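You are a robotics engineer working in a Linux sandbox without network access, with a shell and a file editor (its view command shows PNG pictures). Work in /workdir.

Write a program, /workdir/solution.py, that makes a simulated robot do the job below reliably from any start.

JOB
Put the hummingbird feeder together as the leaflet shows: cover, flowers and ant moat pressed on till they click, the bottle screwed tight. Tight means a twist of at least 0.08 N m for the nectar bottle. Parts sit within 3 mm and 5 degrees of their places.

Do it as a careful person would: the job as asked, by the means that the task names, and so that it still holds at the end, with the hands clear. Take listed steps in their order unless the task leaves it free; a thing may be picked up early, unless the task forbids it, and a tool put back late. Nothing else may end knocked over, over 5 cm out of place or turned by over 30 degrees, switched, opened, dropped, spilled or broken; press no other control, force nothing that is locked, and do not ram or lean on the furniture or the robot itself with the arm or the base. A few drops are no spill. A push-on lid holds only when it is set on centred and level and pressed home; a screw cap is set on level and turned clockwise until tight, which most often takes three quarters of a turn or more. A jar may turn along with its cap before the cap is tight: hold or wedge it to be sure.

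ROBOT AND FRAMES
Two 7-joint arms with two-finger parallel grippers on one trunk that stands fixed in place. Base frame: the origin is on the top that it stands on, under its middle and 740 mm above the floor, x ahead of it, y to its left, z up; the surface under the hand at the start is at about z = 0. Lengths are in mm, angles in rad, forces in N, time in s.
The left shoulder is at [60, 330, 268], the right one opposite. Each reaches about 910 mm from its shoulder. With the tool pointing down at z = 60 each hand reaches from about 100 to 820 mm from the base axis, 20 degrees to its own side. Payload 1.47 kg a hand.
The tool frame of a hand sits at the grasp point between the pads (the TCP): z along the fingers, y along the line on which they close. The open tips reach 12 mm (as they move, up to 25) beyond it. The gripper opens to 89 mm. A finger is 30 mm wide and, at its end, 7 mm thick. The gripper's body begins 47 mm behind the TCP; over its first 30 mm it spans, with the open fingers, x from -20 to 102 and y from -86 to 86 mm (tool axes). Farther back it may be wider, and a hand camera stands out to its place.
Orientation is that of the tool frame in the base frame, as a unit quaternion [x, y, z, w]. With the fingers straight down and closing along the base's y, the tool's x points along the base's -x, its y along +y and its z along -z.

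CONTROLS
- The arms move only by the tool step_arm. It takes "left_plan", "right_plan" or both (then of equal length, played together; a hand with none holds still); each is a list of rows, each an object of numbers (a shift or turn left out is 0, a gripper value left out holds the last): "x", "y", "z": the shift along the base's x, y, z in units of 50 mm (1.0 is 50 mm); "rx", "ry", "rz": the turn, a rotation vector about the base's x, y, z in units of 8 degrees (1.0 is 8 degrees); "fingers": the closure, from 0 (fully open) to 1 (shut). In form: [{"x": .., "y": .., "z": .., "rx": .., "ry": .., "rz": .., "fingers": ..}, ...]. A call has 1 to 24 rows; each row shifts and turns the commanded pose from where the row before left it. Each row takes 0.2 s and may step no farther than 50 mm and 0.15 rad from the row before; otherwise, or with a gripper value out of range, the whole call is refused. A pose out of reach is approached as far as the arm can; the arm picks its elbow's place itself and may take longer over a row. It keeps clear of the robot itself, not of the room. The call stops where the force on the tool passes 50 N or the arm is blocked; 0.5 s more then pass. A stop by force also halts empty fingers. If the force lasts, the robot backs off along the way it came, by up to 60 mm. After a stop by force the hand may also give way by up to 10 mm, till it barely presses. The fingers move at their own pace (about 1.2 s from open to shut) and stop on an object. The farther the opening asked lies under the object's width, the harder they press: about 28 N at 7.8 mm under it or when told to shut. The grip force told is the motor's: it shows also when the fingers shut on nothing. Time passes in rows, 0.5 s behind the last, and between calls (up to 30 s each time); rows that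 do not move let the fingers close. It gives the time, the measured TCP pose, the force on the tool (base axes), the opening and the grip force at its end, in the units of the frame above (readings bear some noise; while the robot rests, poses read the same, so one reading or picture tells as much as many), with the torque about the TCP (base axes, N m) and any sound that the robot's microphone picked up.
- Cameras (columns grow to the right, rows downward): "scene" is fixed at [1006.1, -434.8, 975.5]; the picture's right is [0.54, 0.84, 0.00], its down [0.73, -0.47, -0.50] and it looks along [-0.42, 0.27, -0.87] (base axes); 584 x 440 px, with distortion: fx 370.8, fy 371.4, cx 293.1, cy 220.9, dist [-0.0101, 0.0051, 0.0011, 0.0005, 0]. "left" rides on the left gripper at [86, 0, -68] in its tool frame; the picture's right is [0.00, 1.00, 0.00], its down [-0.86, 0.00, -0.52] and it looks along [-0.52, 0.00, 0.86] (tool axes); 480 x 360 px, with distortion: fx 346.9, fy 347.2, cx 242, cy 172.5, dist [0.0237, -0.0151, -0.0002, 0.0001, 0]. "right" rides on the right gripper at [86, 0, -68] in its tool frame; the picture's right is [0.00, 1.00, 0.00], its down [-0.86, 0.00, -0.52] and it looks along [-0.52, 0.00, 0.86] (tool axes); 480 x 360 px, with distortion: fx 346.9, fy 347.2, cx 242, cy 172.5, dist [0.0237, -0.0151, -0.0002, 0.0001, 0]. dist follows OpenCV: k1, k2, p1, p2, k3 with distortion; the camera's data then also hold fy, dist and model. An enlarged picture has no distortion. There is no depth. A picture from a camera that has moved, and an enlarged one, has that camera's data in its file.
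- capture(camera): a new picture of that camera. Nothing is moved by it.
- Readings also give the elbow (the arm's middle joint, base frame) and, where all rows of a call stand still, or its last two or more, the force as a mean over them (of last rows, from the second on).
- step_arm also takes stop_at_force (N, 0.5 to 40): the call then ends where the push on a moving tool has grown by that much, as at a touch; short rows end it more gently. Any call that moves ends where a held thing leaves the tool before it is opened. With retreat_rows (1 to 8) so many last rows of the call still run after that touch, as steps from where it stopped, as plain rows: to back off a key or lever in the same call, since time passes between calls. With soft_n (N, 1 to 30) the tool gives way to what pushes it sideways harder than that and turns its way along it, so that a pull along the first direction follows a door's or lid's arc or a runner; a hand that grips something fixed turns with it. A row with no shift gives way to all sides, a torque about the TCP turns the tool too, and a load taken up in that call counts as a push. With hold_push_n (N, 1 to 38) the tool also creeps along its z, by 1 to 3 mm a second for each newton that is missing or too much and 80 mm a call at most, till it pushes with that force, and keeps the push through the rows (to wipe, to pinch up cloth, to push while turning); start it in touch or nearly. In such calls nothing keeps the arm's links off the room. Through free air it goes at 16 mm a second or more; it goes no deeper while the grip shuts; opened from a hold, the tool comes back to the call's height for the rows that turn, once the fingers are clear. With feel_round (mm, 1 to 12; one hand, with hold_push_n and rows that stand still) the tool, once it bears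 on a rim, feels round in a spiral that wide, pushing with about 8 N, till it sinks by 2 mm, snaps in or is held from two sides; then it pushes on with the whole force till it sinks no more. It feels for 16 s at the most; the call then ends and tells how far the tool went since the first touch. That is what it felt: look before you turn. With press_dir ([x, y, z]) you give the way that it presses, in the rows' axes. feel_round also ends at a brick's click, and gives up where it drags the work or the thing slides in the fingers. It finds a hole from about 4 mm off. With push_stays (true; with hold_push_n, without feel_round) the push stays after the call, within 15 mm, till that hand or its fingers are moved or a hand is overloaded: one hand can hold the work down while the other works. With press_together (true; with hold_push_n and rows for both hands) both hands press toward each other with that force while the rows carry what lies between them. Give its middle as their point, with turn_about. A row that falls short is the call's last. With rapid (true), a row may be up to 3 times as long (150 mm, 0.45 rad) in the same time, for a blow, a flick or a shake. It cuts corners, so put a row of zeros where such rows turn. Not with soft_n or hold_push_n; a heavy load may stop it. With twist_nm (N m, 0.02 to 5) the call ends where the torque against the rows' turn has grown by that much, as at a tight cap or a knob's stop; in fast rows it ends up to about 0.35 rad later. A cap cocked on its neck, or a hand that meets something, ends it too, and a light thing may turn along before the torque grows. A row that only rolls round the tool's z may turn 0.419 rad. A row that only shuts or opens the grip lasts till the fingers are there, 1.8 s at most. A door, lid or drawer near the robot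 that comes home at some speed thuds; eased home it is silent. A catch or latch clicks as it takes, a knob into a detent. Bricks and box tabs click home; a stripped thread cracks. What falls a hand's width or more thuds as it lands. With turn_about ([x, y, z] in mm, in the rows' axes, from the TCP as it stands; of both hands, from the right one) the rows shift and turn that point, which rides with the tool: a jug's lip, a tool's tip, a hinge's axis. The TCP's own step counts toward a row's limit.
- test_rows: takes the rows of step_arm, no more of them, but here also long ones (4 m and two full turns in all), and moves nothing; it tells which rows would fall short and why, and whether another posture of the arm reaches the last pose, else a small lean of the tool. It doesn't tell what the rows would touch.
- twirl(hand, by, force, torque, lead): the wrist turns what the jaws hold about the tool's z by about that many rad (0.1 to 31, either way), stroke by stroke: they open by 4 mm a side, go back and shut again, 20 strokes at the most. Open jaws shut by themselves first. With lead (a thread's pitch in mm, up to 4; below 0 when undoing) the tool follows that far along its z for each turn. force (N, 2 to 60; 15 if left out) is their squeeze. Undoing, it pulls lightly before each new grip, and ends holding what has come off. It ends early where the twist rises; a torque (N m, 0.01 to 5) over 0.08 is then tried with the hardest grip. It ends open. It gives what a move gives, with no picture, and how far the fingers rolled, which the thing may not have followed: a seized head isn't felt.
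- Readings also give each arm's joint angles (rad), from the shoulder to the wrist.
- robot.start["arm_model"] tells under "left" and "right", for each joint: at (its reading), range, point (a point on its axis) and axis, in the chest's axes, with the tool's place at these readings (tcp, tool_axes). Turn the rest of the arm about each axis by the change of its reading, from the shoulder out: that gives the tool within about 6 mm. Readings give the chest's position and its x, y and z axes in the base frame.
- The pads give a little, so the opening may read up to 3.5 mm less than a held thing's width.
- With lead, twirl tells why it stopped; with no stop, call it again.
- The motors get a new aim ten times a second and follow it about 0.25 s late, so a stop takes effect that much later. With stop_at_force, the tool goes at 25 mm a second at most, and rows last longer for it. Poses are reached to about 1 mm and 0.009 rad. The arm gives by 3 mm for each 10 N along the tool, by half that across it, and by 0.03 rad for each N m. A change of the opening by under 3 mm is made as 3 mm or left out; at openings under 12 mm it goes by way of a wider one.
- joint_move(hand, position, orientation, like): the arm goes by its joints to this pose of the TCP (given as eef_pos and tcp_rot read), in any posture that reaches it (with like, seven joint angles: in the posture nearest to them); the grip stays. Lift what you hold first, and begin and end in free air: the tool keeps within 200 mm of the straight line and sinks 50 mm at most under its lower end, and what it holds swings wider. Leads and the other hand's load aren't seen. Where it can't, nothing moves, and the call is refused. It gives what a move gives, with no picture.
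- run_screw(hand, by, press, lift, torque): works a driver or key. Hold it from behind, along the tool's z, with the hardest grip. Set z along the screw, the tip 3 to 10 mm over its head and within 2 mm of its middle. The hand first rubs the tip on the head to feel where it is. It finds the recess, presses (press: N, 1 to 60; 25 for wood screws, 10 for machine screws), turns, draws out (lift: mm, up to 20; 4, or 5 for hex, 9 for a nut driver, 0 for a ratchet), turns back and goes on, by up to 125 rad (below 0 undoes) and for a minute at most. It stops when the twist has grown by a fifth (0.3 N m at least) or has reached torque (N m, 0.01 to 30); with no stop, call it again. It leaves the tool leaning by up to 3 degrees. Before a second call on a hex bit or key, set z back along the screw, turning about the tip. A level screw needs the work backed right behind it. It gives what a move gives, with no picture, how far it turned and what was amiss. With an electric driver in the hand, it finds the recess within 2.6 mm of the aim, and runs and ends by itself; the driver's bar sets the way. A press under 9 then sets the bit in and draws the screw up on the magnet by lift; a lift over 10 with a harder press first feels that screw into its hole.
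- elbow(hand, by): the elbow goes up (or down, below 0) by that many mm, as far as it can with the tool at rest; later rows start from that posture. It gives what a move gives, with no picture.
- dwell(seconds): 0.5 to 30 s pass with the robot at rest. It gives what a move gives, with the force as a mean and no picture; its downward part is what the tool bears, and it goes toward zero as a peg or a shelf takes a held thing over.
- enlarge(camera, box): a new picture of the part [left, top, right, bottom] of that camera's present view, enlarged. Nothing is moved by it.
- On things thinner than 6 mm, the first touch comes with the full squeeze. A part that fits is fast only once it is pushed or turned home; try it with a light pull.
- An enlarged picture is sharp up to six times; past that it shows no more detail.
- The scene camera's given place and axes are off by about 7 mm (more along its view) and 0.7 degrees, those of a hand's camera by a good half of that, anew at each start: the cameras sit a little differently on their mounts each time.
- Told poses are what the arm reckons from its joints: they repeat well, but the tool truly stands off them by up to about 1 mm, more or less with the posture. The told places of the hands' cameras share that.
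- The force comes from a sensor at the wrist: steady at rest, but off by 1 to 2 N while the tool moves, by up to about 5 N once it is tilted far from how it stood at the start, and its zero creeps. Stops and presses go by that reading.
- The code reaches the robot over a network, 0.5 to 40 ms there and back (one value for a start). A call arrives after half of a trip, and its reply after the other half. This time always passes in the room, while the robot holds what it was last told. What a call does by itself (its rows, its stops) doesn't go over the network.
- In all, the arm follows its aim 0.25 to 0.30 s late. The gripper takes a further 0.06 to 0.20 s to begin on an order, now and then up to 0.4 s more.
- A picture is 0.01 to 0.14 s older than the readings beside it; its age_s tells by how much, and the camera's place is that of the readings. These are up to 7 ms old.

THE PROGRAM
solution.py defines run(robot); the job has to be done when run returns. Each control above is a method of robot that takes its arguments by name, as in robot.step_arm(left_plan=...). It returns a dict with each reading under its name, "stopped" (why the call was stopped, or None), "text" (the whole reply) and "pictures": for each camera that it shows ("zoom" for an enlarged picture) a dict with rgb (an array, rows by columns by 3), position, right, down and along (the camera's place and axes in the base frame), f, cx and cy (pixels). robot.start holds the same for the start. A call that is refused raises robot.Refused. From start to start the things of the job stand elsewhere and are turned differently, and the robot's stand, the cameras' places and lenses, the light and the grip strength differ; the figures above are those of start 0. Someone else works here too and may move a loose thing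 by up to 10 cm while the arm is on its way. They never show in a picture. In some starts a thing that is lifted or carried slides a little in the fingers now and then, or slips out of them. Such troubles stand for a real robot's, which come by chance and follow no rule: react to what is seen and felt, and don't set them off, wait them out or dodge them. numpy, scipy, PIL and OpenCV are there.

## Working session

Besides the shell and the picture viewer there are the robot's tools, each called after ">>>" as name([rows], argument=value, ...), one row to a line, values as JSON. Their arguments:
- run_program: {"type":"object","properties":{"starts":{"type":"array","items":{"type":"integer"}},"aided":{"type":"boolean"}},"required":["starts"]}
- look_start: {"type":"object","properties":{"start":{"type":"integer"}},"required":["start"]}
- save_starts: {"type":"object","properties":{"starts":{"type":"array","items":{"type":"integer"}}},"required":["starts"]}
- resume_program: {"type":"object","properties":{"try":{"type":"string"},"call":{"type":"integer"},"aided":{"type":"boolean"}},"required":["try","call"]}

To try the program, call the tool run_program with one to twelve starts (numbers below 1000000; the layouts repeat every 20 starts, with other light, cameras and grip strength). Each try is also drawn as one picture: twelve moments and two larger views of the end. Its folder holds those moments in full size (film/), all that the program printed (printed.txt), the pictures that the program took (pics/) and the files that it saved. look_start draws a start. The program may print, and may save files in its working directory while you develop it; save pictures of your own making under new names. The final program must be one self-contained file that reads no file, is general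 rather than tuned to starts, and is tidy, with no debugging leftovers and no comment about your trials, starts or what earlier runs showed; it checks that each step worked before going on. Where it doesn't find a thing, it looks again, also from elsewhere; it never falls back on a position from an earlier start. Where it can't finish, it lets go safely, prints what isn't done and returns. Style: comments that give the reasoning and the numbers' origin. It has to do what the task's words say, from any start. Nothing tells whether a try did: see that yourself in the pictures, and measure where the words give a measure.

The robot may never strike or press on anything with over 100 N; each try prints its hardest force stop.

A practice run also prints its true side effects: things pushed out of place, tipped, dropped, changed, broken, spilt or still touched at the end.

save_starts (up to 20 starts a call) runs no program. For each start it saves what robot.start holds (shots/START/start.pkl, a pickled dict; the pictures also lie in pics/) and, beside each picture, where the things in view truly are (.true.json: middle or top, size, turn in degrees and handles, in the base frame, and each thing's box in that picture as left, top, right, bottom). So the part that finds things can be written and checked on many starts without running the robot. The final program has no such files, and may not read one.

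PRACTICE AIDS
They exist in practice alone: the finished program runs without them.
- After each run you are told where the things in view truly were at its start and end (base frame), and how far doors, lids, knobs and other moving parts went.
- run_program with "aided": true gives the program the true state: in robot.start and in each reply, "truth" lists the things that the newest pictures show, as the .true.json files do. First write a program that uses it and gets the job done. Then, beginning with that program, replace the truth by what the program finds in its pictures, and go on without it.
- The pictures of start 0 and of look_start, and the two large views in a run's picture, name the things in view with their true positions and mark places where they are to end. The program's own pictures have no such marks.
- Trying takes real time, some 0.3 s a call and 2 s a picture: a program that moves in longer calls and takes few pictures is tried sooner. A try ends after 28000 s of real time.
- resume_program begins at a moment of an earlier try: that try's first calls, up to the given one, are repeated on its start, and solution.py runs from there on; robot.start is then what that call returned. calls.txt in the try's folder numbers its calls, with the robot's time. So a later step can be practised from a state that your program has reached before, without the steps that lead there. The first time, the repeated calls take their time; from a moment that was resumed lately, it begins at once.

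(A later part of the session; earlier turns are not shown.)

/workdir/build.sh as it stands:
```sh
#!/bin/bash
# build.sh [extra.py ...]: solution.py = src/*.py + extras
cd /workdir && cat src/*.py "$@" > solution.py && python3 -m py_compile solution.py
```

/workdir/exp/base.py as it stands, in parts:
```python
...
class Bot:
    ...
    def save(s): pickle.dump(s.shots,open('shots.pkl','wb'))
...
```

>>> run_program(starts=[68,69,70,71,72,73,74,75,76,77,78,79])

```text
start 68: the program ran to its end; ended at 392 s after 328 calls; force stops 0; side effects: none; picture: runs/033_start68/film.png
truly, at the start (base frame, mm): feeder basin middle [476.0, -63.0, 20.0], turned -170.0 degrees; perch ring middle [420.0, 220.0, 10.0], turned -166.0 degrees; feeder cover middle [191.0, -55.0, 15.0], turned -66.0 degrees; plastic flower middle [547.0, 259.0, 11.0], turned 87.0 degrees; plastic flower middle [548.0, 66.0, 13.0], turned 108.0 degrees; plastic flower middle [610.0, 189.0, 12.0], turned -55.0 degrees; plastic flower middle [584.0, 304.0, 13.0], turned -142.0 degrees; nectar bottle middle [856.0, 293.0, 27.0], turned -137.0 degrees; ant moat middle [734.0, 71.0, 28.0], turned -25.0 degrees; feeder leaflet middle [575.0, -305.0, 133.0], turned 172.0 degrees
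truly, at the end (base frame, mm): feeder basin middle [484.0, -65.0, 20.0], turned -178.0 degrees; perch ring middle [483.0, -66.0, 28.0], turned 158.0 degrees; feeder cover middle [484.0, -65.0, 45.0], turned -54.0 degrees; plastic flower middle [527.0, -72.0, 58.0], turned -115.0 degrees; plastic flower middle [478.0, -108.0, 58.0], turned 92.0 degrees; plastic flower middle [442.0, -58.0, 58.0], turned -41.0 degrees; plastic flower middle [491.0, -23.0, 58.0], turned 178.0 degrees; nectar bottle middle [484.0, -65.0, 105.0], turned 75.0 degrees; ant moat middle [484.0, -65.0, 180.0], turned -47.0 degrees
the flowers: the left arm was stopped: stopped (left hand): the held thing left the tool; the commanded pose is now the measured one
The feeder is assembled.

start 69: the program ran to its end; ended at 454 s after 371 calls; force stops 0; side effects: none; picture: runs/033_start69/film.png
truly, at the start (base frame, mm): feeder basin middle [217.0, 215.0, 20.0], turned 0.0 degrees; perch ring middle [282.0, -2.0, 10.0], turned 70.0 degrees; feeder cover middle [307.0, -255.0, 15.0], turned -122.0 degrees; plastic flower middle [148.0, 486.0, 13.0], turned -60.0 degrees; plastic flower middle [174.0, 564.0, 13.0], turned -16.0 degrees; plastic flower middle [267.0, 424.0, 25.0], turned -110.0 degrees; plastic flower middle [300.0, 556.0, 13.0], turned -133.0 degrees; nectar bottle middle [370.0, 532.0, 27.0], turned 127.0 degrees; ant moat middle [340.0, 291.0, 28.0], turned 26.0 degrees; feeder leaflet middle [589.0, 123.0, 133.0], turned -75.0 degrees; drying board middle [240.0, 498.0, 28.0], turned -90.0 degrees
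truly, at the end (base frame, mm): feeder basin middle [438.0, -142.0, 20.0], turned -38.0 degrees; perch ring middle [438.0, -141.0, 28.0], turned 25.0 degrees; feeder cover middle [438.0, -142.0, 45.0], turned -122.0 degrees; plastic flower middle [448.0, -184.0, 58.0], turned 176.0 degrees; plastic flower middle [429.0, -100.0, 58.0], turned -176.0 degrees; plastic flower middle [397.0, -151.0, 58.0], turned -120.0 degrees; plastic flower middle [480.0, -132.0, 58.0], turned 100.0 degrees; nectar bottle middle [438.0, -142.0, 105.0], turned 85.0 degrees; ant moat middle [438.0, -142.0, 180.0], turned -23.0 degrees
the flowers: the fingers missed the flower
the flowers: the flower is not in the fingers as it should be
The feeder is assembled.

start 70: the program ran to its end; ended at 329 s after 278 calls; force stops 0; side effects: none; picture: runs/033_start70/film.png
truly, at the start (base frame, mm): feeder basin middle [413.0, 233.0, 20.0], turned 2.0 degrees; perch ring middle [350.0, 40.0, 10.0], turned -6.0 degrees; feeder cover middle [313.0, -189.0, 15.0], turned 179.0 degrees; plastic flower middle [281.0, 266.0, 13.0], turned -21.0 degrees; plastic flower middle [388.0, 432.0, 13.0], turned -173.0 degrees; plastic flower middle [210.0, 274.0, 13.0], turned 34.0 degrees; plastic flower middle [214.0, 163.0, 13.0], turned 70.0 degrees; nectar bottle middle [138.0, 620.0, 27.0], turned 104.0 degrees; ant moat middle [383.0, 551.0, 28.0], turned 171.0 degrees; drying board middle [240.0, 498.0, 28.0], turned -90.0 degrees; feeder leaflet middle [634.0, 269.0, 133.0], turned -94.0 degrees
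truly, at the end (base frame, mm): feeder basin middle [417.0, 229.0, 20.0], turned -15.0 degrees; perch ring middle [417.0, 228.0, 28.0], turned 4.0 degrees; feeder cover middle [417.0, 229.0, 45.0], turned -153.0 degrees; plastic flower middle [404.0, 188.0, 58.0], turned 30.0 degrees; plastic flower middle [431.0, 270.0, 58.0], turned 155.0 degrees; plastic flower middle [376.0, 242.0, 58.0], turned 146.0 degrees; plastic flower middle [458.0, 216.0, 58.0], turned 78.0 degrees; nectar bottle middle [417.0, 229.0, 105.0], turned 105.0 degrees; ant moat middle [417.0, 229.0, 180.0], turned 120.0 degrees
The feeder is assembled.

start 71: the program ran to its end; ended at 379 s after 316 calls; force stops 0; side effects: none; picture: runs/033_start71/film.png
truly, at the start (base frame, mm): feeder basin middle [422.0, 135.0, 20.0], turned 154.0 degrees; perch ring middle [212.0, -82.0, 10.0], turned 97.0 degrees; feeder cover middle [18.0, 148.0, 15.0], turned -92.0 degrees; plastic flower middle [588.0, -53.0, 13.0], turned -175.0 degrees; plastic flower middle [627.0, 29.0, 13.0], turned -93.0 degrees; plastic flower middle [365.0, -45.0, 13.0], turned -21.0 degrees; plastic flower middle [800.0, 172.0, 13.0], turned -164.0 degrees; nectar bottle middle [674.0, 193.0, 28.0], turned 138.0 degrees; ant moat middle [729.0, -131.0, 28.0], turned -64.0 degrees; feeder leaflet middle [560.0, -335.0, 133.0], turned 178.0 degrees
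truly, at the end (base frame, mm): feeder basin middle [438.0, 124.0, 20.0], turned 149.0 degrees; perch ring middle [438.0, 123.0, 28.0], turned 76.0 degrees; feeder cover middle [438.0, 124.0, 45.0], turned -169.0 degrees; plastic flower middle [462.0, 160.0, 58.0], turned 175.0 degrees; plastic flower middle [473.0, 100.0, 58.0], turned -53.0 degrees; plastic flower middle [403.0, 148.0, 58.0], turned 77.0 degrees; plastic flower middle [414.0, 89.0, 58.0], turned 96.0 degrees; nectar bottle middle [438.0, 124.0, 105.0], turned 65.0 degrees; ant moat middle [438.0, 124.0, 180.0], turned -15.0 degrees
the ring: the right arm was stopped: stopped (right hand): the held thing left the tool; the commanded pose is now the measured one
the flowers: the flower is not in the fingers as it should be
The feeder is assembled.

start 72: the program ran to its end; ended at 410 s after 339 calls; force stops 0; side effects: none; picture: runs/033_start72/film.png
truly, at the start (base frame, mm): feeder basin middle [262.0, -205.0, 20.0], turned -50.0 degrees; perch ring middle [359.0, -416.0, 10.0], turned 141.0 degrees; feeder cover middle [583.0, -534.0, 15.0], turned 82.0 degrees; plastic flower middle [137.0, -273.0, 13.0], turned 80.0 degrees; plastic flower middle [324.0, -106.0, 13.0], turned -165.0 degrees; plastic flower middle [41.0, -228.0, 25.0], turned 164.0 degrees; plastic flower middle [150.0, 59.0, 13.0], turned 168.0 degrees; nectar bottle middle [171.0, -121.0, 27.0], turned -170.0 degrees; ant moat middle [190.0, -347.0, 28.0], turned -173.0 degrees; feeder leaflet middle [554.0, -62.0, 133.0], turned -49.0 degrees
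truly, at the end (base frame, mm): feeder basin middle [330.0, -233.0, 20.0], turned -72.0 degrees; perch ring middle [330.0, -233.0, 28.0], turned 143.0 degrees; feeder cover middle [330.0, -233.0, 45.0], turned 93.0 degrees; plastic flower middle [301.0, -265.0, 58.0], turned 52.0 degrees; plastic flower middle [358.0, -201.0, 58.0], turned 157.0 degrees; plastic flower middle [362.0, -262.0, 58.0], turned -140.0 degrees; plastic flower middle [298.0, -205.0, 58.0], turned 152.0 degrees; nectar bottle middle [330.0, -233.0, 105.0], turned -90.0 degrees; ant moat middle [330.0, -233.0, 180.0], turned -164.0 degrees
the cover: the fingers met something on their way to the cover
The feeder is assembled.

start 73: the program ran to its end; ended at 401 s after 337 calls; force stops 0; side effects: none; picture: runs/033_start73/film.png
truly, at the start (base frame, mm): feeder basin middle [349.0, 259.0, 20.0], turned 6.0 degrees; perch ring middle [295.0, 10.0, 10.0], turned 88.0 degrees; feeder cover middle [256.0, -197.0, 15.0], turned 59.0 degrees; plastic flower middle [376.0, 448.0, 13.0], turned -171.0 degrees; plastic flower middle [101.0, 558.0, 13.0], turned -118.0 degrees; plastic flower middle [277.0, 396.0, 11.0], turned -81.0 degrees; plastic flower middle [268.0, 369.0, 13.0], turned 51.0 degrees; nectar bottle middle [113.0, 686.0, 27.0], turned 102.0 degrees; ant moat middle [171.0, 215.0, 28.0], turned 158.0 degrees; drying board middle [238.0, 605.0, 28.0], turned -77.0 degrees; feeder leaflet middle [588.0, 273.0, 133.0], turned -96.0 degrees
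truly, at the end (base frame, mm): feeder basin middle [332.0, 230.0, 20.0], turned -15.0 degrees; perch ring middle [332.0, 231.0, 28.0], turned 87.0 degrees; feeder cover middle [332.0, 230.0, 45.0], turned 107.0 degrees; plastic flower middle [294.0, 250.0, 58.0], turned 70.0 degrees; plastic flower middle [352.0, 268.0, 58.0], turned -118.0 degrees; plastic flower middle [370.0, 210.0, 58.0], turned 154.0 degrees; plastic flower middle [312.0, 192.0, 58.0], turned 30.0 degrees; nectar bottle middle [332.0, 230.0, 105.0], turned 50.0 degrees; ant moat middle [332.0, 230.0, 180.0], turned 122.0 degrees
the ring: the fingers missed the ring
The feeder is assembled.

start 74: the program ran to its end; ended at 379 s after 346 calls; force stops 0; side effects: none; picture: runs/033_start74/film.png
truly, at the start (base frame, mm): feeder basin middle [246.0, 232.0, 20.0], turned -74.0 degrees; perch ring middle [314.0, -7.0, 10.0], turned -106.0 degrees; feeder cover middle [345.0, -256.0, 15.0], turned -179.0 degrees; plastic flower middle [373.0, 494.0, 13.0], turned -162.0 degrees; plastic flower middle [291.0, 384.0, 25.0], turned -42.0 degrees; plastic flower middle [163.0, 692.0, 13.0], turned 60.0 degrees; plastic flower middle [416.0, 147.0, 13.0], turned 166.0 degrees; nectar bottle middle [176.0, 602.0, 27.0], turned 157.0 degrees; ant moat middle [386.0, 295.0, 28.0], turned 108.0 degrees; drying board middle [269.0, 516.0, 28.0], turned -92.0 degrees; feeder leaflet middle [626.0, 254.0, 133.0], turned -88.0 degrees
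truly, at the end (base frame, mm): feeder basin middle [310.0, 179.0, 20.0], turned -90.0 degrees; perch ring middle [310.0, 180.0, 28.0], turned -68.0 degrees; feeder cover middle [310.0, 179.0, 45.0], turned -146.0 degrees; plastic flower middle [318.0, 221.0, 58.0], turned -161.0 degrees; plastic flower middle [352.0, 170.0, 58.0], turned -32.0 degrees; plastic flower middle [302.0, 136.0, 58.0], turned -5.0 degrees; plastic flower middle [268.0, 187.0, 58.0], turned -180.0 degrees; nectar bottle middle [310.0, 179.0, 105.0], turned 53.0 degrees; ant moat middle [310.0, 179.0, 180.0], turned 63.0 degrees
the ring: the fingers missed the ring
The feeder is assembled.

start 75: the program ran to its end; ended at 366 s after 321 calls; force stops 0; side effects: none; picture: runs/033_start75/film.png
truly, at the start (base frame, mm): feeder basin middle [180.0, 6.0, 20.0], turned 19.0 degrees; perch ring middle [351.0, -200.0, 10.0], turned -92.0 degrees; feeder cover middle [232.0, -439.0, 15.0], turned -117.0 degrees; plastic flower middle [178.0, 372.0, 13.0], turned 47.0 degrees; plastic flower middle [308.0, -60.0, 13.0], turned -76.0 degrees; plastic flower middle [421.0, 0.0, 13.0], turned 63.0 degrees; nectar bottle middle [321.0, 352.0, 27.0], turned 92.0 degrees; ant moat middle [479.0, 187.0, 28.0], turned -159.0 degrees; feeder leaflet middle [567.0, -138.0, 133.0], turned -91.0 degrees; drying board middle [240.0, 298.0, 28.0], turned -90.0 degrees
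truly, at the end (base frame, mm): feeder basin middle [260.0, 25.0, 20.0], turned 32.0 degrees; perch ring middle [260.0, 26.0, 28.0], turned -66.0 degrees; feeder cover middle [260.0, 25.0, 45.0], turned -113.0 degrees; plastic flower middle [300.0, 41.0, 58.0], turned 81.0 degrees; plastic flower middle [276.0, -15.0, 58.0], turned -114.0 degrees; plastic flower middle [220.0, 9.0, 58.0], turned -70.0 degrees; plastic flower middle [244.0, 65.0, 58.0], turned 96.0 degrees; nectar bottle middle [260.0, 25.0, 105.0], turned 36.0 degrees; ant moat middle [260.0, 25.0, 180.0], turned 154.0 degrees
the ring: the basin is no longer as it was
The feeder is assembled.

start 76: the program ran to its end; ended at 417 s after 358 calls; force stops 0; side effects: none; picture: runs/033_start76/film.png
truly, at the start (base frame, mm): feeder basin middle [334.0, 47.0, 20.0], turned -179.0 degrees; perch ring middle [575.0, -171.0, 10.0], turned -141.0 degrees; feeder cover middle [870.0, -19.0, 15.0], turned -153.0 degrees; plastic flower middle [33.0, -142.0, 25.0], turned -91.0 degrees; plastic flower middle [225.0, 69.0, 13.0], turned 138.0 degrees; plastic flower middle [78.0, -168.0, 13.0], turned 64.0 degrees; plastic flower middle [507.0, 4.0, 13.0], turned 143.0 degrees; nectar bottle middle [-20.0, -189.0, 29.0], turned -49.0 degrees; ant moat middle [129.0, 12.0, 28.0], turned -111.0 degrees; feeder leaflet middle [485.0, 309.0, 133.0], turned -5.0 degrees
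truly, at the end (base frame, mm): feeder basin middle [413.0, 66.0, 20.0], turned 151.0 degrees; perch ring middle [412.0, 66.0, 28.0], turned -124.0 degrees; feeder cover middle [413.0, 66.0, 45.0], turned 166.0 degrees; plastic flower middle [376.0, 44.0, 58.0], turned -50.0 degrees; plastic flower middle [391.0, 103.0, 58.0], turned 84.0 degrees; plastic flower middle [450.0, 88.0, 58.0], turned 18.0 degrees; plastic flower middle [435.0, 29.0, 58.0], turned 99.0 degrees; nectar bottle middle [413.0, 66.0, 105.0], turned -20.0 degrees; ant moat middle [413.0, 66.0, 180.0], turned -56.0 degrees
The feeder is assembled.

start 77: the program ran to its end; ended at 366 s after 315 calls; force stops 0; side effects: none; picture: runs/033_start77/film.png
truly, at the start (base frame, mm): feeder basin middle [326.0, 228.0, 20.0], turned -14.0 degrees; perch ring middle [257.0, -39.0, 10.0], turned -10.0 degrees; feeder cover middle [338.0, -258.0, 15.0], turned -82.0 degrees; plastic flower middle [146.0, 590.0, 13.0], turned 99.0 degrees; plastic flower middle [169.0, 307.0, 13.0], turned -122.0 degrees; plastic flower middle [439.0, 278.0, 13.0], turned -68.0 degrees; plastic flower middle [198.0, 712.0, 12.0], turned 126.0 degrees; nectar bottle middle [317.0, 536.0, 27.0], turned -119.0 degrees; ant moat middle [418.0, 393.0, 28.0], turned 14.0 degrees; feeder leaflet middle [595.0, 160.0, 133.0], turned -88.0 degrees; drying board middle [244.0, 537.0, 28.0], turned -100.0 degrees
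truly, at the end (base frame, mm): feeder basin middle [363.0, 160.0, 20.0], turned -31.0 degrees; perch ring middle [364.0, 160.0, 28.0], turned -25.0 degrees; feeder cover middle [363.0, 160.0, 45.0], turned -52.0 degrees; plastic flower middle [358.0, 117.0, 58.0], turned -3.0 degrees; plastic flower middle [368.0, 202.0, 58.0], turned 167.0 degrees; plastic flower middle [321.0, 165.0, 58.0], turned -17.0 degrees; plastic flower middle [406.0, 155.0, 58.0], turned -1.0 degrees; nectar bottle middle [363.0, 160.0, 105.0], turned 57.0 degrees; ant moat middle [363.0, 160.0, 180.0], turned -24.0 degrees
the ring: the ring is no longer as it was
The feeder is assembled.

start 78: the program ran to its end; ended at 424 s after 339 calls; force stops 0; side effects: none; picture: runs/033_start78/film.png
truly, at the start (base frame, mm): feeder basin middle [500.0, -70.0, 20.0], turned 0.0 degrees; perch ring middle [699.0, -31.0, 10.0], turned 85.0 degrees; feeder cover middle [911.0, -180.0, 15.0], turned -168.0 degrees; plastic flower middle [221.0, 37.0, 13.0], turned 131.0 degrees; plastic flower middle [224.0, -38.0, 13.0], turned 87.0 degrees; plastic flower middle [425.0, 64.0, 13.0], turned 50.0 degrees; plastic flower middle [179.0, -206.0, 13.0], turned 8.0 degrees; nectar bottle middle [-147.0, -100.0, 26.0], turned -16.0 degrees; ant moat middle [337.0, 6.0, 28.0], turned -67.0 degrees; feeder leaflet middle [500.0, 339.0, 133.0], turned 0.0 degrees; drying board middle [203.0, -110.0, 28.0], turned 0.0 degrees
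truly, at the end (base frame, mm): feeder basin middle [506.0, -67.0, 20.0], turned -10.0 degrees; perch ring middle [505.0, -67.0, 28.0], turned 91.0 degrees; feeder cover middle [506.0, -67.0, 45.0], turned -93.0 degrees; plastic flower middle [474.0, -96.0, 58.0], turned 135.0 degrees; plastic flower middle [535.0, -99.0, 58.0], turned 148.0 degrees; plastic flower middle [477.0, -35.0, 58.0], turned 30.0 degrees; plastic flower middle [538.0, -38.0, 58.0], turned 5.0 degrees; nectar bottle middle [506.0, -67.0, 105.0], turned 22.0 degrees; ant moat middle [506.0, -67.0, 180.0], turned -50.0 degrees
the flowers: the fingers missed the flower
the bottle: the right hand finds no way there
The feeder is assembled.

start 79: the program ran to its end; ended at 426 s after 354 calls; force stops 0; side effects: none; picture: runs/033_start79/film.png
truly, at the start (base frame, mm): feeder basin middle [254.0, 212.0, 20.0], turned -24.0 degrees; perch ring middle [356.0, -26.0, 10.0], turned -85.0 degrees; feeder cover middle [401.0, -244.0, 15.0], turned 105.0 degrees; plastic flower middle [157.0, 508.0, 13.0], turned 42.0 degrees; plastic flower middle [439.0, 398.0, 13.0], turned -150.0 degrees; plastic flower middle [167.0, 457.0, 13.0], turned 167.0 degrees; plastic flower middle [234.0, 513.0, 24.0], turned 4.0 degrees; nectar bottle middle [204.0, 616.0, 39.0], turned 23.0 degrees; ant moat middle [344.0, 454.0, 28.0], turned -85.0 degrees; feeder leaflet middle [579.0, 191.0, 133.0], turned -88.0 degrees; drying board middle [240.0, 498.0, 28.0], turned -90.0 degrees
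truly, at the end (base frame, mm): feeder basin middle [336.0, 192.0, 20.0], turned -43.0 degrees; perch ring middle [336.0, 192.0, 28.0], turned -52.0 degrees; feeder cover middle [336.0, 192.0, 45.0], turned 151.0 degrees; plastic flower middle [295.0, 180.0, 58.0], turned -30.0 degrees; plastic flower middle [348.0, 150.0, 58.0], turned 106.0 degrees; plastic flower middle [324.0, 233.0, 58.0], turned -96.0 degrees; plastic flower middle [378.0, 203.0, 58.0], turned -120.0 degrees; nectar bottle middle [336.0, 192.0, 105.0], turned 6.0 degrees; ant moat middle [336.0, 192.0, 180.0], turned -133.0 degrees
the flowers: the fingers met something on their way to the flower
the flowers: the flower is not in the fingers as it should be
The feeder is assembled.
```

```bash
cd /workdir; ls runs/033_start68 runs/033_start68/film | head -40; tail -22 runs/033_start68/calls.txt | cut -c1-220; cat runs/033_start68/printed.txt
```

```text
runs/033_start68:
calls.txt
film
film.png
pics
printed.txt
solution.py

runs/033_start68/film:
00_0s.png
01_17s.png
02_36s.png
03_63s.png
04_85s.png
05_112s.png
06_132s.png
07_163s.png
08_206s.png
09_263s.png
10_327s.png
11_392s.png
307 372.0 s enlarge
308 373.8 s joint_move
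309 374.7 s joint_move
310 374.7 s enlarge
311 374.8 s enlarge
312 374.9 s enlarge
313 375.9 s dwell
314 377.0 s step_arm
315 377.9 s step_arm
316 379.6 s step_arm
317 380.3 s step_arm
318 381.1 s step_arm
319 381.8 s step_arm
320 382.5 s step_arm
321 383.3 s step_arm
322 384.0 s step_arm
323 384.8 s step_arm
324 385.5 s step_arm
325 386.7 s step_arm
326 387.6 s step_arm
327 390.0 s joint_move
328 392.4 s joint_move
the flowers: the left arm was stopped: stopped (left hand): the held thing left the tool; the commanded pose is now the measured one
The feeder is assembled.
```

```bash
cd /workdir && cat > dev/ends.py <<'E'
import sys,glob
from PIL import Image, ImageDraw
runs=sorted(glob.glob('/workdir/runs/%s_start*'%sys.argv[1]))
W,H=400,300
out=Image.new('RGB',(W*4,H*((len(runs)+3)//4)))
for i,r in enumerate(runs):
    im=Image.open(sorted(glob.glob(r+'/film/*.png'))[-1]).convert('RGB').resize((W,H),Image.LANCZOS)
    ImageDraw.Draw(im).text((4,4),r.split('_')[-1],fill=(255,255,0))
    out.paste(im,(i%4*W,i//4*H))
out.save('/workdir/v/ends.png')
E
python3 dev/ends.py 033
```

```text
(no output)
```

View /workdir/v/ends.png

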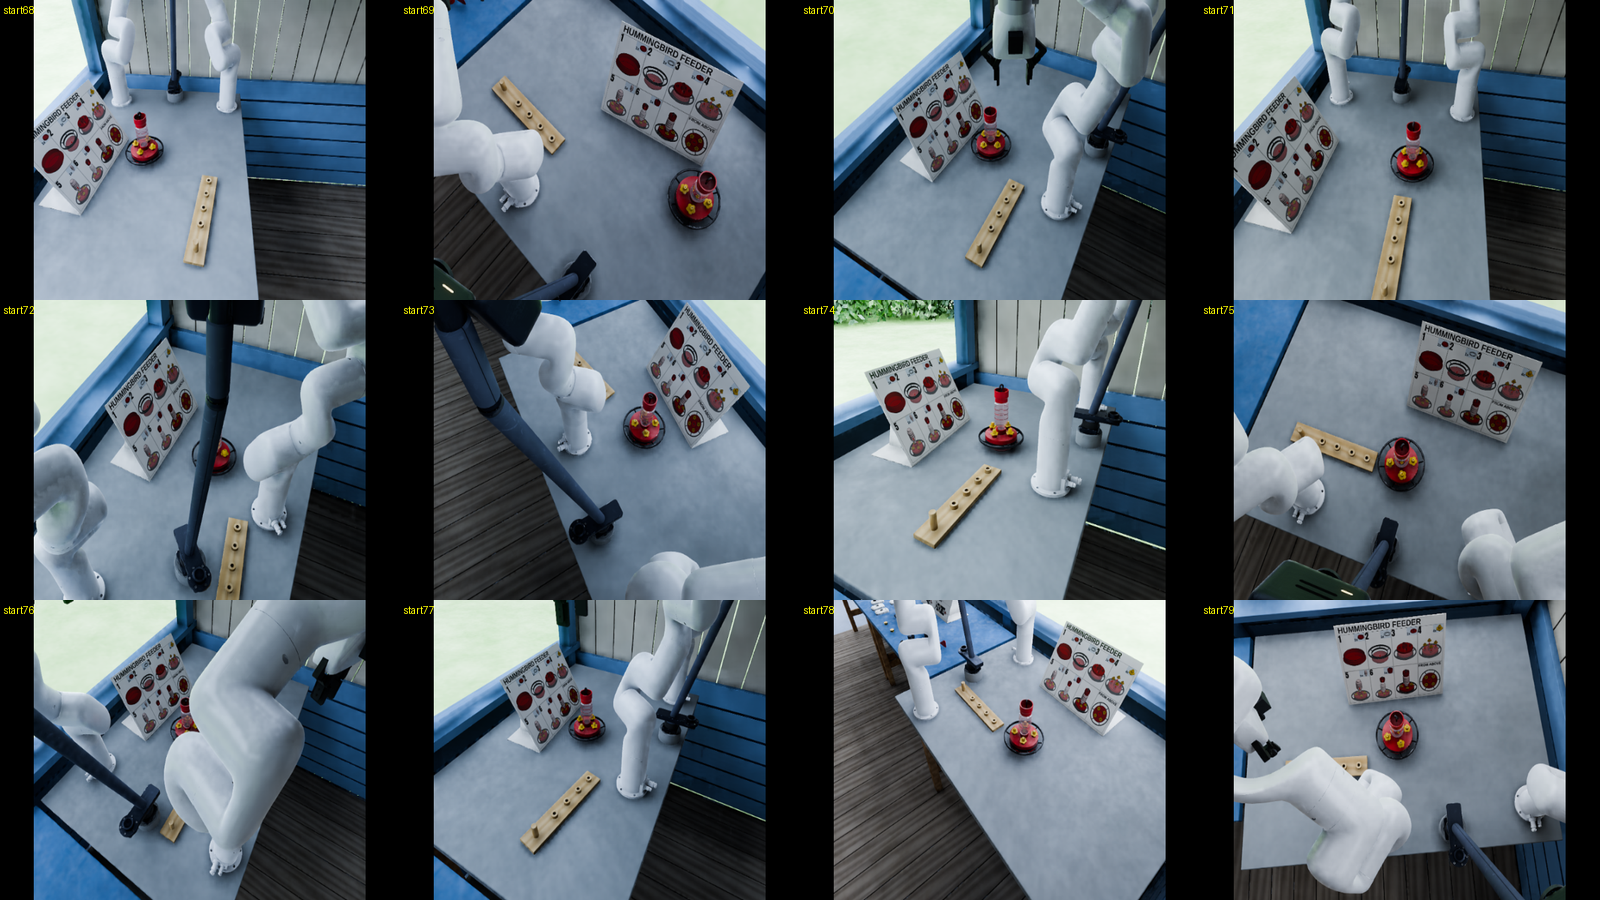

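```bash
cd /workdir && cp solution.py dev/final_033.py && ./build.sh exp/dev.py
cat > dev/sum.sh <<'E'
#!/bin/bash
# sum.sh prefix
cd /workdir; for d in runs/$1_*; do echo "${d#runs/} snaps $(grep -o 'snap' $d/log.txt | wc -l) pops $(grep -o '\bpop\b' $d/log.txt | wc -l) thud $(grep -o 'thud' $d/log.txt | wc -l) refused $(grep -c REFUSED $d/log.txt) low $(grep -c ' LOW' $d/log.txt) tamp $(grep -c 'come_above<tamp' $d/log.txt) $(grep tighten $d/log.txt | tail -1 | grep -o 'Tz [-0-9.]*') $(tail -1 $d/log.txt)"; done
E
chmod +x dev/sum.sh
```

```text
(no output)
```

>>> run_program(starts=[80,81,82,83,84,85,86,87,88,89,92,96], aided=true)

```text
start 80: the program ran to its end; ended at 369 s after 298 calls; force stops 0; side effects: none; picture: runs/034_start80/film.png
truly, at the start (base frame, mm): feeder basin middle [432.0, -124.0, 20.0], turned -155.0 degrees; perch ring middle [656.0, -168.0, 10.0], turned -83.0 degrees; feeder cover middle [872.0, -249.0, 15.0], turned -59.0 degrees; plastic flower middle [-26.0, -193.0, 13.0], turned 152.0 degrees; plastic flower middle [145.0, -29.0, 13.0], turned -149.0 degrees; plastic flower middle [273.0, -170.0, 13.0], turned 105.0 degrees; plastic flower middle [255.0, -51.0, 11.0], turned -11.0 degrees; nectar bottle middle [43.0, -188.0, 29.0], turned -134.0 degrees; ant moat middle [253.0, 2.0, 28.0], turned -83.0 degrees; feeder leaflet middle [459.0, 313.0, 133.0], turned -4.0 degrees; drying board middle [153.0, -109.0, 28.0], turned 0.0 degrees
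truly, at the end (base frame, mm): feeder basin middle [437.0, -126.0, 20.0], turned -160.0 degrees; perch ring middle [437.0, -125.0, 28.0], turned -62.0 degrees; feeder cover middle [437.0, -126.0, 45.0], turned 17.0 degrees; plastic flower middle [475.0, -146.0, 58.0], turned 178.0 degrees; plastic flower middle [417.0, -164.0, 58.0], turned -118.0 degrees; plastic flower middle [399.0, -106.0, 58.0], turned 171.0 degrees; plastic flower middle [457.0, -88.0, 58.0], turned -168.0 degrees; nectar bottle middle [437.0, -126.0, 105.0], turned 9.0 degrees; ant moat middle [437.0, -126.0, 180.0], turned -74.0 degrees
369 The feeder is assembled.

start 81: the program ran to its end; ended at 434 s after 346 calls; force stops 0; side effects: none; picture: runs/034_start81/film.png
truly, at the start (base frame, mm): feeder basin middle [450.0, -144.0, 20.0], turned -85.0 degrees; perch ring middle [681.0, -142.0, 10.0], turned -8.0 degrees; feeder cover middle [869.0, -13.0, 15.0], turned -95.0 degrees; plastic flower middle [237.0, 52.0, 13.0], turned -54.0 degrees; plastic flower middle [361.0, 3.0, 13.0], turned -84.0 degrees; plastic flower middle [-7.0, -131.0, 25.0], turned -68.0 degrees; plastic flower middle [144.0, -121.0, 25.0], turned 65.0 degrees; nectar bottle middle [203.0, -192.0, 27.0], turned 17.0 degrees; ant moat middle [137.0, 71.0, 28.0], turned 46.0 degrees; feeder leaflet middle [513.0, 271.0, 133.0], turned -19.0 degrees
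truly, at the end (base frame, mm): feeder basin middle [455.0, -146.0, 20.0], turned -91.0 degrees; perch ring middle [456.0, -147.0, 28.0], turned 3.0 degrees; feeder cover middle [455.0, -146.0, 45.0], turned 158.0 degrees; plastic flower middle [494.0, -129.0, 58.0], turned -49.0 degrees; plastic flower middle [472.0, -186.0, 58.0], turned -161.0 degrees; plastic flower middle [438.0, -107.0, 58.0], turned -122.0 degrees; plastic flower middle [415.0, -164.0, 58.0], turned -99.0 degrees; nectar bottle middle [455.0, -146.0, 105.0], turned 70.0 degrees; ant moat middle [455.0, -146.0, 180.0], turned 68.0 degrees
118 the flowers: the right arm was stopped: stopped (right hand): the held thing left the tool; the commanded pose is now the measured one
189 the flowers: the fingers met something on their way to the flower
434 The feeder is assembled.

start 82: the program ran to its end; ended at 352 s after 303 calls; force stops 0; side effects: none; picture: runs/034_start82/film.png
truly, at the start (base frame, mm): feeder basin middle [194.0, 195.0, 20.0], turned 179.0 degrees; perch ring middle [386.0, 60.0, 10.0], turned -92.0 degrees; feeder cover middle [304.0, -222.0, 15.0], turned 177.0 degrees; plastic flower middle [394.0, 522.0, 13.0], turned -31.0 degrees; plastic flower middle [166.0, 563.0, 25.0], turned -167.0 degrees; plastic flower middle [383.0, 381.0, 13.0], turned -4.0 degrees; plastic flower middle [163.0, 67.0, 13.0], turned 133.0 degrees; nectar bottle middle [349.0, 444.0, 27.0], turned -8.0 degrees; ant moat middle [415.0, 321.0, 28.0], turned -177.0 degrees; feeder leaflet middle [614.0, 249.0, 133.0], turned -93.0 degrees; drying board middle [194.0, 539.0, 28.0], turned -85.0 degrees
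truly, at the end (base frame, mm): feeder basin middle [224.0, -67.0, 20.0], turned 175.0 degrees; perch ring middle [224.0, -66.0, 28.0], turned -65.0 degrees; feeder cover middle [224.0, -67.0, 45.0], turned 169.0 degrees; plastic flower middle [189.0, -91.0, 58.0], turned -91.0 degrees; plastic flower middle [248.0, -103.0, 58.0], turned 108.0 degrees; plastic flower middle [260.0, -43.0, 58.0], turned -69.0 degrees; plastic flower middle [200.0, -31.0, 58.0], turned 180.0 degrees; nectar bottle middle [224.0, -67.0, 105.0], turned -7.0 degrees; ant moat middle [224.0, -67.0, 180.0], turned 120.0 degrees
352 The feeder is assembled.

start 83: the program ran to its end; ended at 447 s after 351 calls; force stops 0; side effects: none; picture: runs/034_start83/film.png
truly, at the start (base frame, mm): feeder basin middle [377.0, -45.0, 20.0], turned -107.0 degrees; perch ring middle [614.0, 10.0, 10.0], turned 92.0 degrees; feeder cover middle [811.0, -223.0, 15.0], turned 89.0 degrees; plastic flower middle [-34.0, -161.0, 13.0], turned -63.0 degrees; plastic flower middle [193.0, -202.0, 13.0], turned 98.0 degrees; plastic flower middle [130.0, -188.0, 13.0], turned 43.0 degrees; plastic flower middle [87.0, -129.0, 24.0], turned 119.0 degrees; nectar bottle middle [142.0, 14.0, 27.0], turned 146.0 degrees; ant moat middle [242.0, 94.0, 28.0], turned -87.0 degrees; feeder leaflet middle [454.0, 196.0, 76.0], turned -48.0 degrees; drying board middle [110.0, -108.0, 28.0], turned 0.0 degrees
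truly, at the end (base frame, mm): feeder basin middle [375.0, -227.0, 20.0], turned -138.0 degrees; perch ring middle [375.0, -227.0, 28.0], turned 116.0 degrees; feeder cover middle [375.0, -227.0, 45.0], turned 37.0 degrees; plastic flower middle [370.0, -270.0, 58.0], turned -8.0 degrees; plastic flower middle [333.0, -222.0, 58.0], turned 48.0 degrees; plastic flower middle [381.0, -185.0, 58.0], turned 58.0 degrees; plastic flower middle [418.0, -233.0, 58.0], turned -27.0 degrees; nectar bottle middle [375.0, -227.0, 105.0], turned 148.0 degrees; ant moat middle [375.0, -227.0, 180.0], turned -101.0 degrees
81 the ring: the fingers missed the ring
208 the flowers: the right hand finds no way there
447 The feeder is assembled.

start 84: the program ran to its end; ended at 360 s after 306 calls; force stops 0; side effects: none; picture: runs/034_start84/film.png
truly, at the start (base frame, mm): feeder basin middle [285.0, 239.0, 20.0], turned -82.0 degrees; perch ring middle [211.0, 33.0, 10.0], turned 178.0 degrees; plastic flower middle [169.0, 261.0, 13.0], turned 55.0 degrees; plastic flower middle [360.0, 533.0, 13.0], turned -51.0 degrees; plastic flower middle [260.0, 438.0, 12.0], turned -5.0 degrees; plastic flower middle [159.0, 633.0, 13.0], turned 24.0 degrees; nectar bottle middle [14.0, 796.0, 27.0], turned 153.0 degrees; ant moat middle [339.0, 464.0, 28.0], turned 10.0 degrees; feeder leaflet middle [615.0, 90.0, 133.0], turned -90.0 degrees; drying board middle [212.0, 538.0, 28.0], turned -93.0 degrees
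truly, at the end (base frame, mm): feeder basin middle [390.0, 167.0, 20.0], turned -108.0 degrees; perch ring middle [389.0, 166.0, 28.0], turned 160.0 degrees; feeder cover middle [390.0, 167.0, 45.0], turned -100.0 degrees; plastic flower middle [354.0, 142.0, 58.0], turned 56.0 degrees; plastic flower middle [425.0, 191.0, 58.0], turned -126.0 degrees; plastic flower middle [414.0, 132.0, 58.0], turned -54.0 degrees; plastic flower middle [365.0, 202.0, 58.0], turned -39.0 degrees; nectar bottle middle [390.0, 167.0, 105.0], turned 93.0 degrees; ant moat middle [390.0, 167.0, 180.0], turned -38.0 degrees
360 The feeder is assembled.

start 85: the program ran to its end; ended at 368 s after 301 calls; force stops 0; side effects: none; picture: runs/034_start85/film.png
truly, at the start (base frame, mm): feeder basin middle [206.0, 207.0, 20.0], turned -147.0 degrees; perch ring middle [304.0, -34.0, 10.0], turned 49.0 degrees; feeder cover middle [297.0, -250.0, 15.0], turned 0.0 degrees; plastic flower middle [143.0, 449.0, 25.0], turned -84.0 degrees; plastic flower middle [340.0, 297.0, 13.0], turned 176.0 degrees; plastic flower middle [316.0, 514.0, 13.0], turned 106.0 degrees; plastic flower middle [122.0, 586.0, 13.0], turned 38.0 degrees; nectar bottle middle [365.0, 421.0, 27.0], turned 91.0 degrees; ant moat middle [355.0, 202.0, 28.0], turned 147.0 degrees; feeder leaflet middle [632.0, 180.0, 133.0], turned -102.0 degrees; drying board middle [175.0, 502.0, 28.0], turned -93.0 degrees
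truly, at the end (base frame, mm): feeder basin middle [195.0, 146.0, 20.0], turned -158.0 degrees; perch ring middle [196.0, 145.0, 28.0], turned 6.0 degrees; feeder cover middle [195.0, 146.0, 45.0], turned 105.0 degrees; plastic flower middle [158.0, 167.0, 58.0], turned -167.0 degrees; plastic flower middle [217.0, 183.0, 58.0], turned 52.0 degrees; plastic flower middle [174.0, 109.0, 58.0], turned 47.0 degrees; plastic flower middle [233.0, 124.0, 58.0], turned -25.0 degrees; nectar bottle middle [195.0, 146.0, 105.0], turned 15.0 degrees; ant moat middle [195.0, 146.0, 180.0], turned 85.0 degrees
102 the cover: the cover is no longer as it was
368 The feeder is assembled.

start 86: the program ran to its end; ended at 364 s after 321 calls; force stops 0; side effects: none; picture: runs/034_start86/film.png
truly, at the start (base frame, mm): feeder basin middle [379.0, 250.0, 20.0], turned -126.0 degrees; perch ring middle [361.0, 22.0, 10.0], turned -93.0 degrees; feeder cover middle [170.0, -179.0, 15.0], turned 111.0 degrees; plastic flower middle [177.0, 438.0, 13.0], turned 167.0 degrees; plastic flower middle [173.0, 613.0, 25.0], turned -85.0 degrees; plastic flower middle [298.0, 463.0, 13.0], turned -90.0 degrees; plastic flower middle [151.0, 118.0, 13.0], turned 46.0 degrees; nectar bottle middle [116.0, 578.0, 27.0], turned 74.0 degrees; ant moat middle [392.0, 459.0, 28.0], turned 48.0 degrees; drying board middle [216.0, 542.0, 28.0], turned -83.0 degrees; feeder leaflet middle [632.0, 265.0, 133.0], turned -85.0 degrees
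truly, at the end (base frame, mm): feeder basin middle [351.0, 236.0, 20.0], turned -138.0 degrees; perch ring middle [351.0, 237.0, 28.0], turned -29.0 degrees; feeder cover middle [351.0, 236.0, 45.0], turned 153.0 degrees; plastic flower middle [365.0, 195.0, 58.0], turned 111.0 degrees; plastic flower middle [392.0, 249.0, 58.0], turned -75.0 degrees; plastic flower middle [338.0, 277.0, 58.0], turned 127.0 degrees; plastic flower middle [310.0, 223.0, 58.0], turned 106.0 degrees; nectar bottle middle [351.0, 236.0, 105.0], turned 97.0 degrees; ant moat middle [351.0, 236.0, 180.0], turned -7.0 degrees
364 The feeder is assembled.

start 87: the program ran to its end; ended at 318 s after 265 calls; force stops 0; side effects: none; picture: runs/034_start87/film.png
truly, at the start (base frame, mm): feeder basin middle [253.0, 237.0, 20.0], turned -7.0 degrees; perch ring middle [271.0, -3.0, 10.0], turned -113.0 degrees; feeder cover middle [390.0, -227.0, 15.0], turned -155.0 degrees; plastic flower middle [254.0, 572.0, 25.0], turned -39.0 degrees; plastic flower middle [120.0, 601.0, 13.0], turned 96.0 degrees; plastic flower middle [333.0, 579.0, 13.0], turned 88.0 degrees; plastic flower middle [384.0, 269.0, 13.0], turned 7.0 degrees; nectar bottle middle [116.0, 763.0, 27.0], turned -165.0 degrees; ant moat middle [357.0, 405.0, 28.0], turned 65.0 degrees; feeder leaflet middle [568.0, 170.0, 133.0], turned -106.0 degrees; drying board middle [231.0, 561.0, 28.0], turned -92.0 degrees
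truly, at the end (base frame, mm): feeder basin middle [268.0, 231.0, 20.0], turned -19.0 degrees; perch ring middle [269.0, 229.0, 28.0], turned -111.0 degrees; feeder cover middle [268.0, 231.0, 45.0], turned -102.0 degrees; plastic flower middle [245.0, 267.0, 58.0], turned -84.0 degrees; plastic flower middle [232.0, 207.0, 58.0], turned 21.0 degrees; plastic flower middle [304.0, 254.0, 58.0], turned 137.0 degrees; plastic flower middle [292.0, 195.0, 58.0], turned 72.0 degrees; nectar bottle middle [268.0, 231.0, 105.0], turned 134.0 degrees; ant moat middle [268.0, 231.0, 180.0], turned 8.0 degrees
318 The feeder is assembled.

start 88: the program ran to its end; ended at 362 s after 305 calls; force stops 0; side effects: none; picture: runs/034_start88/film.png
truly, at the start (base frame, mm): feeder basin middle [476.0, -63.0, 20.0], turned -170.0 degrees; perch ring middle [420.0, 220.0, 10.0], turned -166.0 degrees; feeder cover middle [191.0, -55.0, 15.0], turned -66.0 degrees; plastic flower middle [547.0, 259.0, 11.0], turned 87.0 degrees; plastic flower middle [548.0, 66.0, 13.0], turned 108.0 degrees; plastic flower middle [610.0, 189.0, 12.0], turned -55.0 degrees; plastic flower middle [584.0, 304.0, 13.0], turned -142.0 degrees; nectar bottle middle [856.0, 293.0, 27.0], turned -137.0 degrees; ant moat middle [734.0, 71.0, 28.0], turned -25.0 degrees; feeder leaflet middle [575.0, -305.0, 133.0], turned 172.0 degrees
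truly, at the end (base frame, mm): feeder basin middle [491.0, -73.0, 20.0], turned 175.0 degrees; perch ring middle [490.0, -72.0, 28.0], turned 154.0 degrees; feeder cover middle [491.0, -73.0, 45.0], turned -60.0 degrees; plastic flower middle [532.0, -83.0, 58.0], turned 76.0 degrees; plastic flower middle [480.0, -114.0, 58.0], turned 133.0 degrees; plastic flower middle [449.0, -62.0, 58.0], turned -45.0 degrees; plastic flower middle [502.0, -31.0, 58.0], turned -164.0 degrees; nectar bottle middle [491.0, -73.0, 105.0], turned 42.0 degrees; ant moat middle [491.0, -73.0, 180.0], turned -54.0 degrees
362 The feeder is assembled.

start 89: the program ran to its end; ended at 379 s after 324 calls; force stops 0; side effects: none; picture: runs/034_start89/film.png
truly, at the start (base frame, mm): feeder basin middle [217.0, 215.0, 20.0], turned 0.0 degrees; perch ring middle [282.0, -2.0, 10.0], turned 70.0 degrees; feeder cover middle [307.0, -255.0, 15.0], turned -122.0 degrees; plastic flower middle [148.0, 486.0, 13.0], turned -60.0 degrees; plastic flower middle [174.0, 564.0, 13.0], turned -16.0 degrees; plastic flower middle [267.0, 424.0, 25.0], turned -110.0 degrees; plastic flower middle [300.0, 556.0, 13.0], turned -133.0 degrees; nectar bottle middle [370.0, 532.0, 27.0], turned 127.0 degrees; ant moat middle [340.0, 291.0, 28.0], turned 26.0 degrees; feeder leaflet middle [589.0, 123.0, 133.0], turned -75.0 degrees; drying board middle [240.0, 498.0, 28.0], turned -90.0 degrees
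truly, at the end (base frame, mm): feeder basin middle [418.0, -142.0, 20.0], turned -55.0 degrees; perch ring middle [419.0, -141.0, 28.0], turned 22.0 degrees; feeder cover middle [418.0, -142.0, 45.0], turned -121.0 degrees; plastic flower middle [376.0, -152.0, 58.0], turned -79.0 degrees; plastic flower middle [428.0, -183.0, 58.0], turned -53.0 degrees; plastic flower middle [460.0, -131.0, 58.0], turned 72.0 degrees; nectar bottle middle [418.0, -142.0, 105.0], turned 59.0 degrees; ant moat middle [418.0, -142.0, 180.0], turned -9.0 degrees
379 The feeder is assembled.

start 92: the program ran to its end; ended at 428 s after 353 calls; force stops 0; side effects: none; picture: runs/034_start92/film.png
truly, at the start (base frame, mm): feeder basin middle [262.0, -205.0, 20.0], turned -50.0 degrees; perch ring middle [359.0, -415.0, 10.0], turned 141.0 degrees; feeder cover middle [584.0, -534.0, 15.0], turned 82.0 degrees; plastic flower middle [137.0, -273.0, 13.0], turned 81.0 degrees; plastic flower middle [324.0, -106.0, 13.0], turned -165.0 degrees; plastic flower middle [41.0, -228.0, 25.0], turned 164.0 degrees; plastic flower middle [150.0, 59.0, 13.0], turned 168.0 degrees; nectar bottle middle [171.0, -121.0, 27.0], turned -170.0 degrees; feeder leaflet middle [554.0, -62.0, 133.0], turned -49.0 degrees
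truly, at the end (base frame, mm): feeder basin middle [326.0, -226.0, 20.0], turned -58.0 degrees; perch ring middle [327.0, -226.0, 28.0], turned 146.0 degrees; feeder cover middle [326.0, -226.0, 45.0], turned 103.0 degrees; plastic flower middle [303.0, -262.0, 58.0], turned 146.0 degrees; plastic flower middle [349.0, -190.0, 58.0], turned 178.0 degrees; plastic flower middle [363.0, -249.0, 58.0], turned 129.0 degrees; plastic flower middle [290.0, -203.0, 58.0], turned 159.0 degrees; nectar bottle middle [326.0, -226.0, 105.0], turned -85.0 degrees; ant moat middle [326.0, -226.0, 180.0], turned -173.0 degrees
375 the ant moat: the fingers met something on their way to the moat
390 the ant moat: the moat has shifted too far for this grip
428 The feeder is assembled.

start 96: the program ran to its end; ended at 443 s after 335 calls; force stops 0; side effects: none; picture: runs/034_start96/film.png
truly, at the start (base frame, mm): feeder basin middle [334.0, 47.0, 20.0], turned -179.0 degrees; perch ring middle [575.0, -171.0, 10.0], turned -141.0 degrees; feeder cover middle [870.0, -19.0, 15.0], turned -153.0 degrees; plastic flower middle [33.0, -142.0, 25.0], turned -91.0 degrees; plastic flower middle [225.0, 69.0, 13.0], turned 138.0 degrees; plastic flower middle [78.0, -168.0, 13.0], turned 64.0 degrees; plastic flower middle [507.0, 4.0, 13.0], turned 143.0 degrees; nectar bottle middle [-20.0, -189.0, 29.0], turned -49.0 degrees; ant moat middle [129.0, 12.0, 28.0], turned -111.0 degrees; feeder leaflet middle [485.0, 309.0, 133.0], turned -5.0 degrees
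truly, at the end (base frame, mm): feeder basin middle [369.0, 81.0, 20.0], turned 166.0 degrees; perch ring middle [369.0, 80.0, 28.0], turned -111.0 degrees; feeder cover middle [369.0, 81.0, 45.0], turned -98.0 degrees; plastic flower middle [404.0, 107.0, 58.0], turned -102.0 degrees; plastic flower middle [395.0, 47.0, 58.0], turned -161.0 degrees; plastic flower middle [343.0, 115.0, 58.0], turned 95.0 degrees; plastic flower middle [335.0, 55.0, 58.0], turned 94.0 degrees; nectar bottle middle [369.0, 81.0, 105.0], turned 24.0 degrees; ant moat middle [369.0, 81.0, 180.0], turned -136.0 degrees
268 the bottle: the left hand finds no way there
320 the bottle: the bottle is not in the fingers as it should be
443 The feeder is assembled.
```

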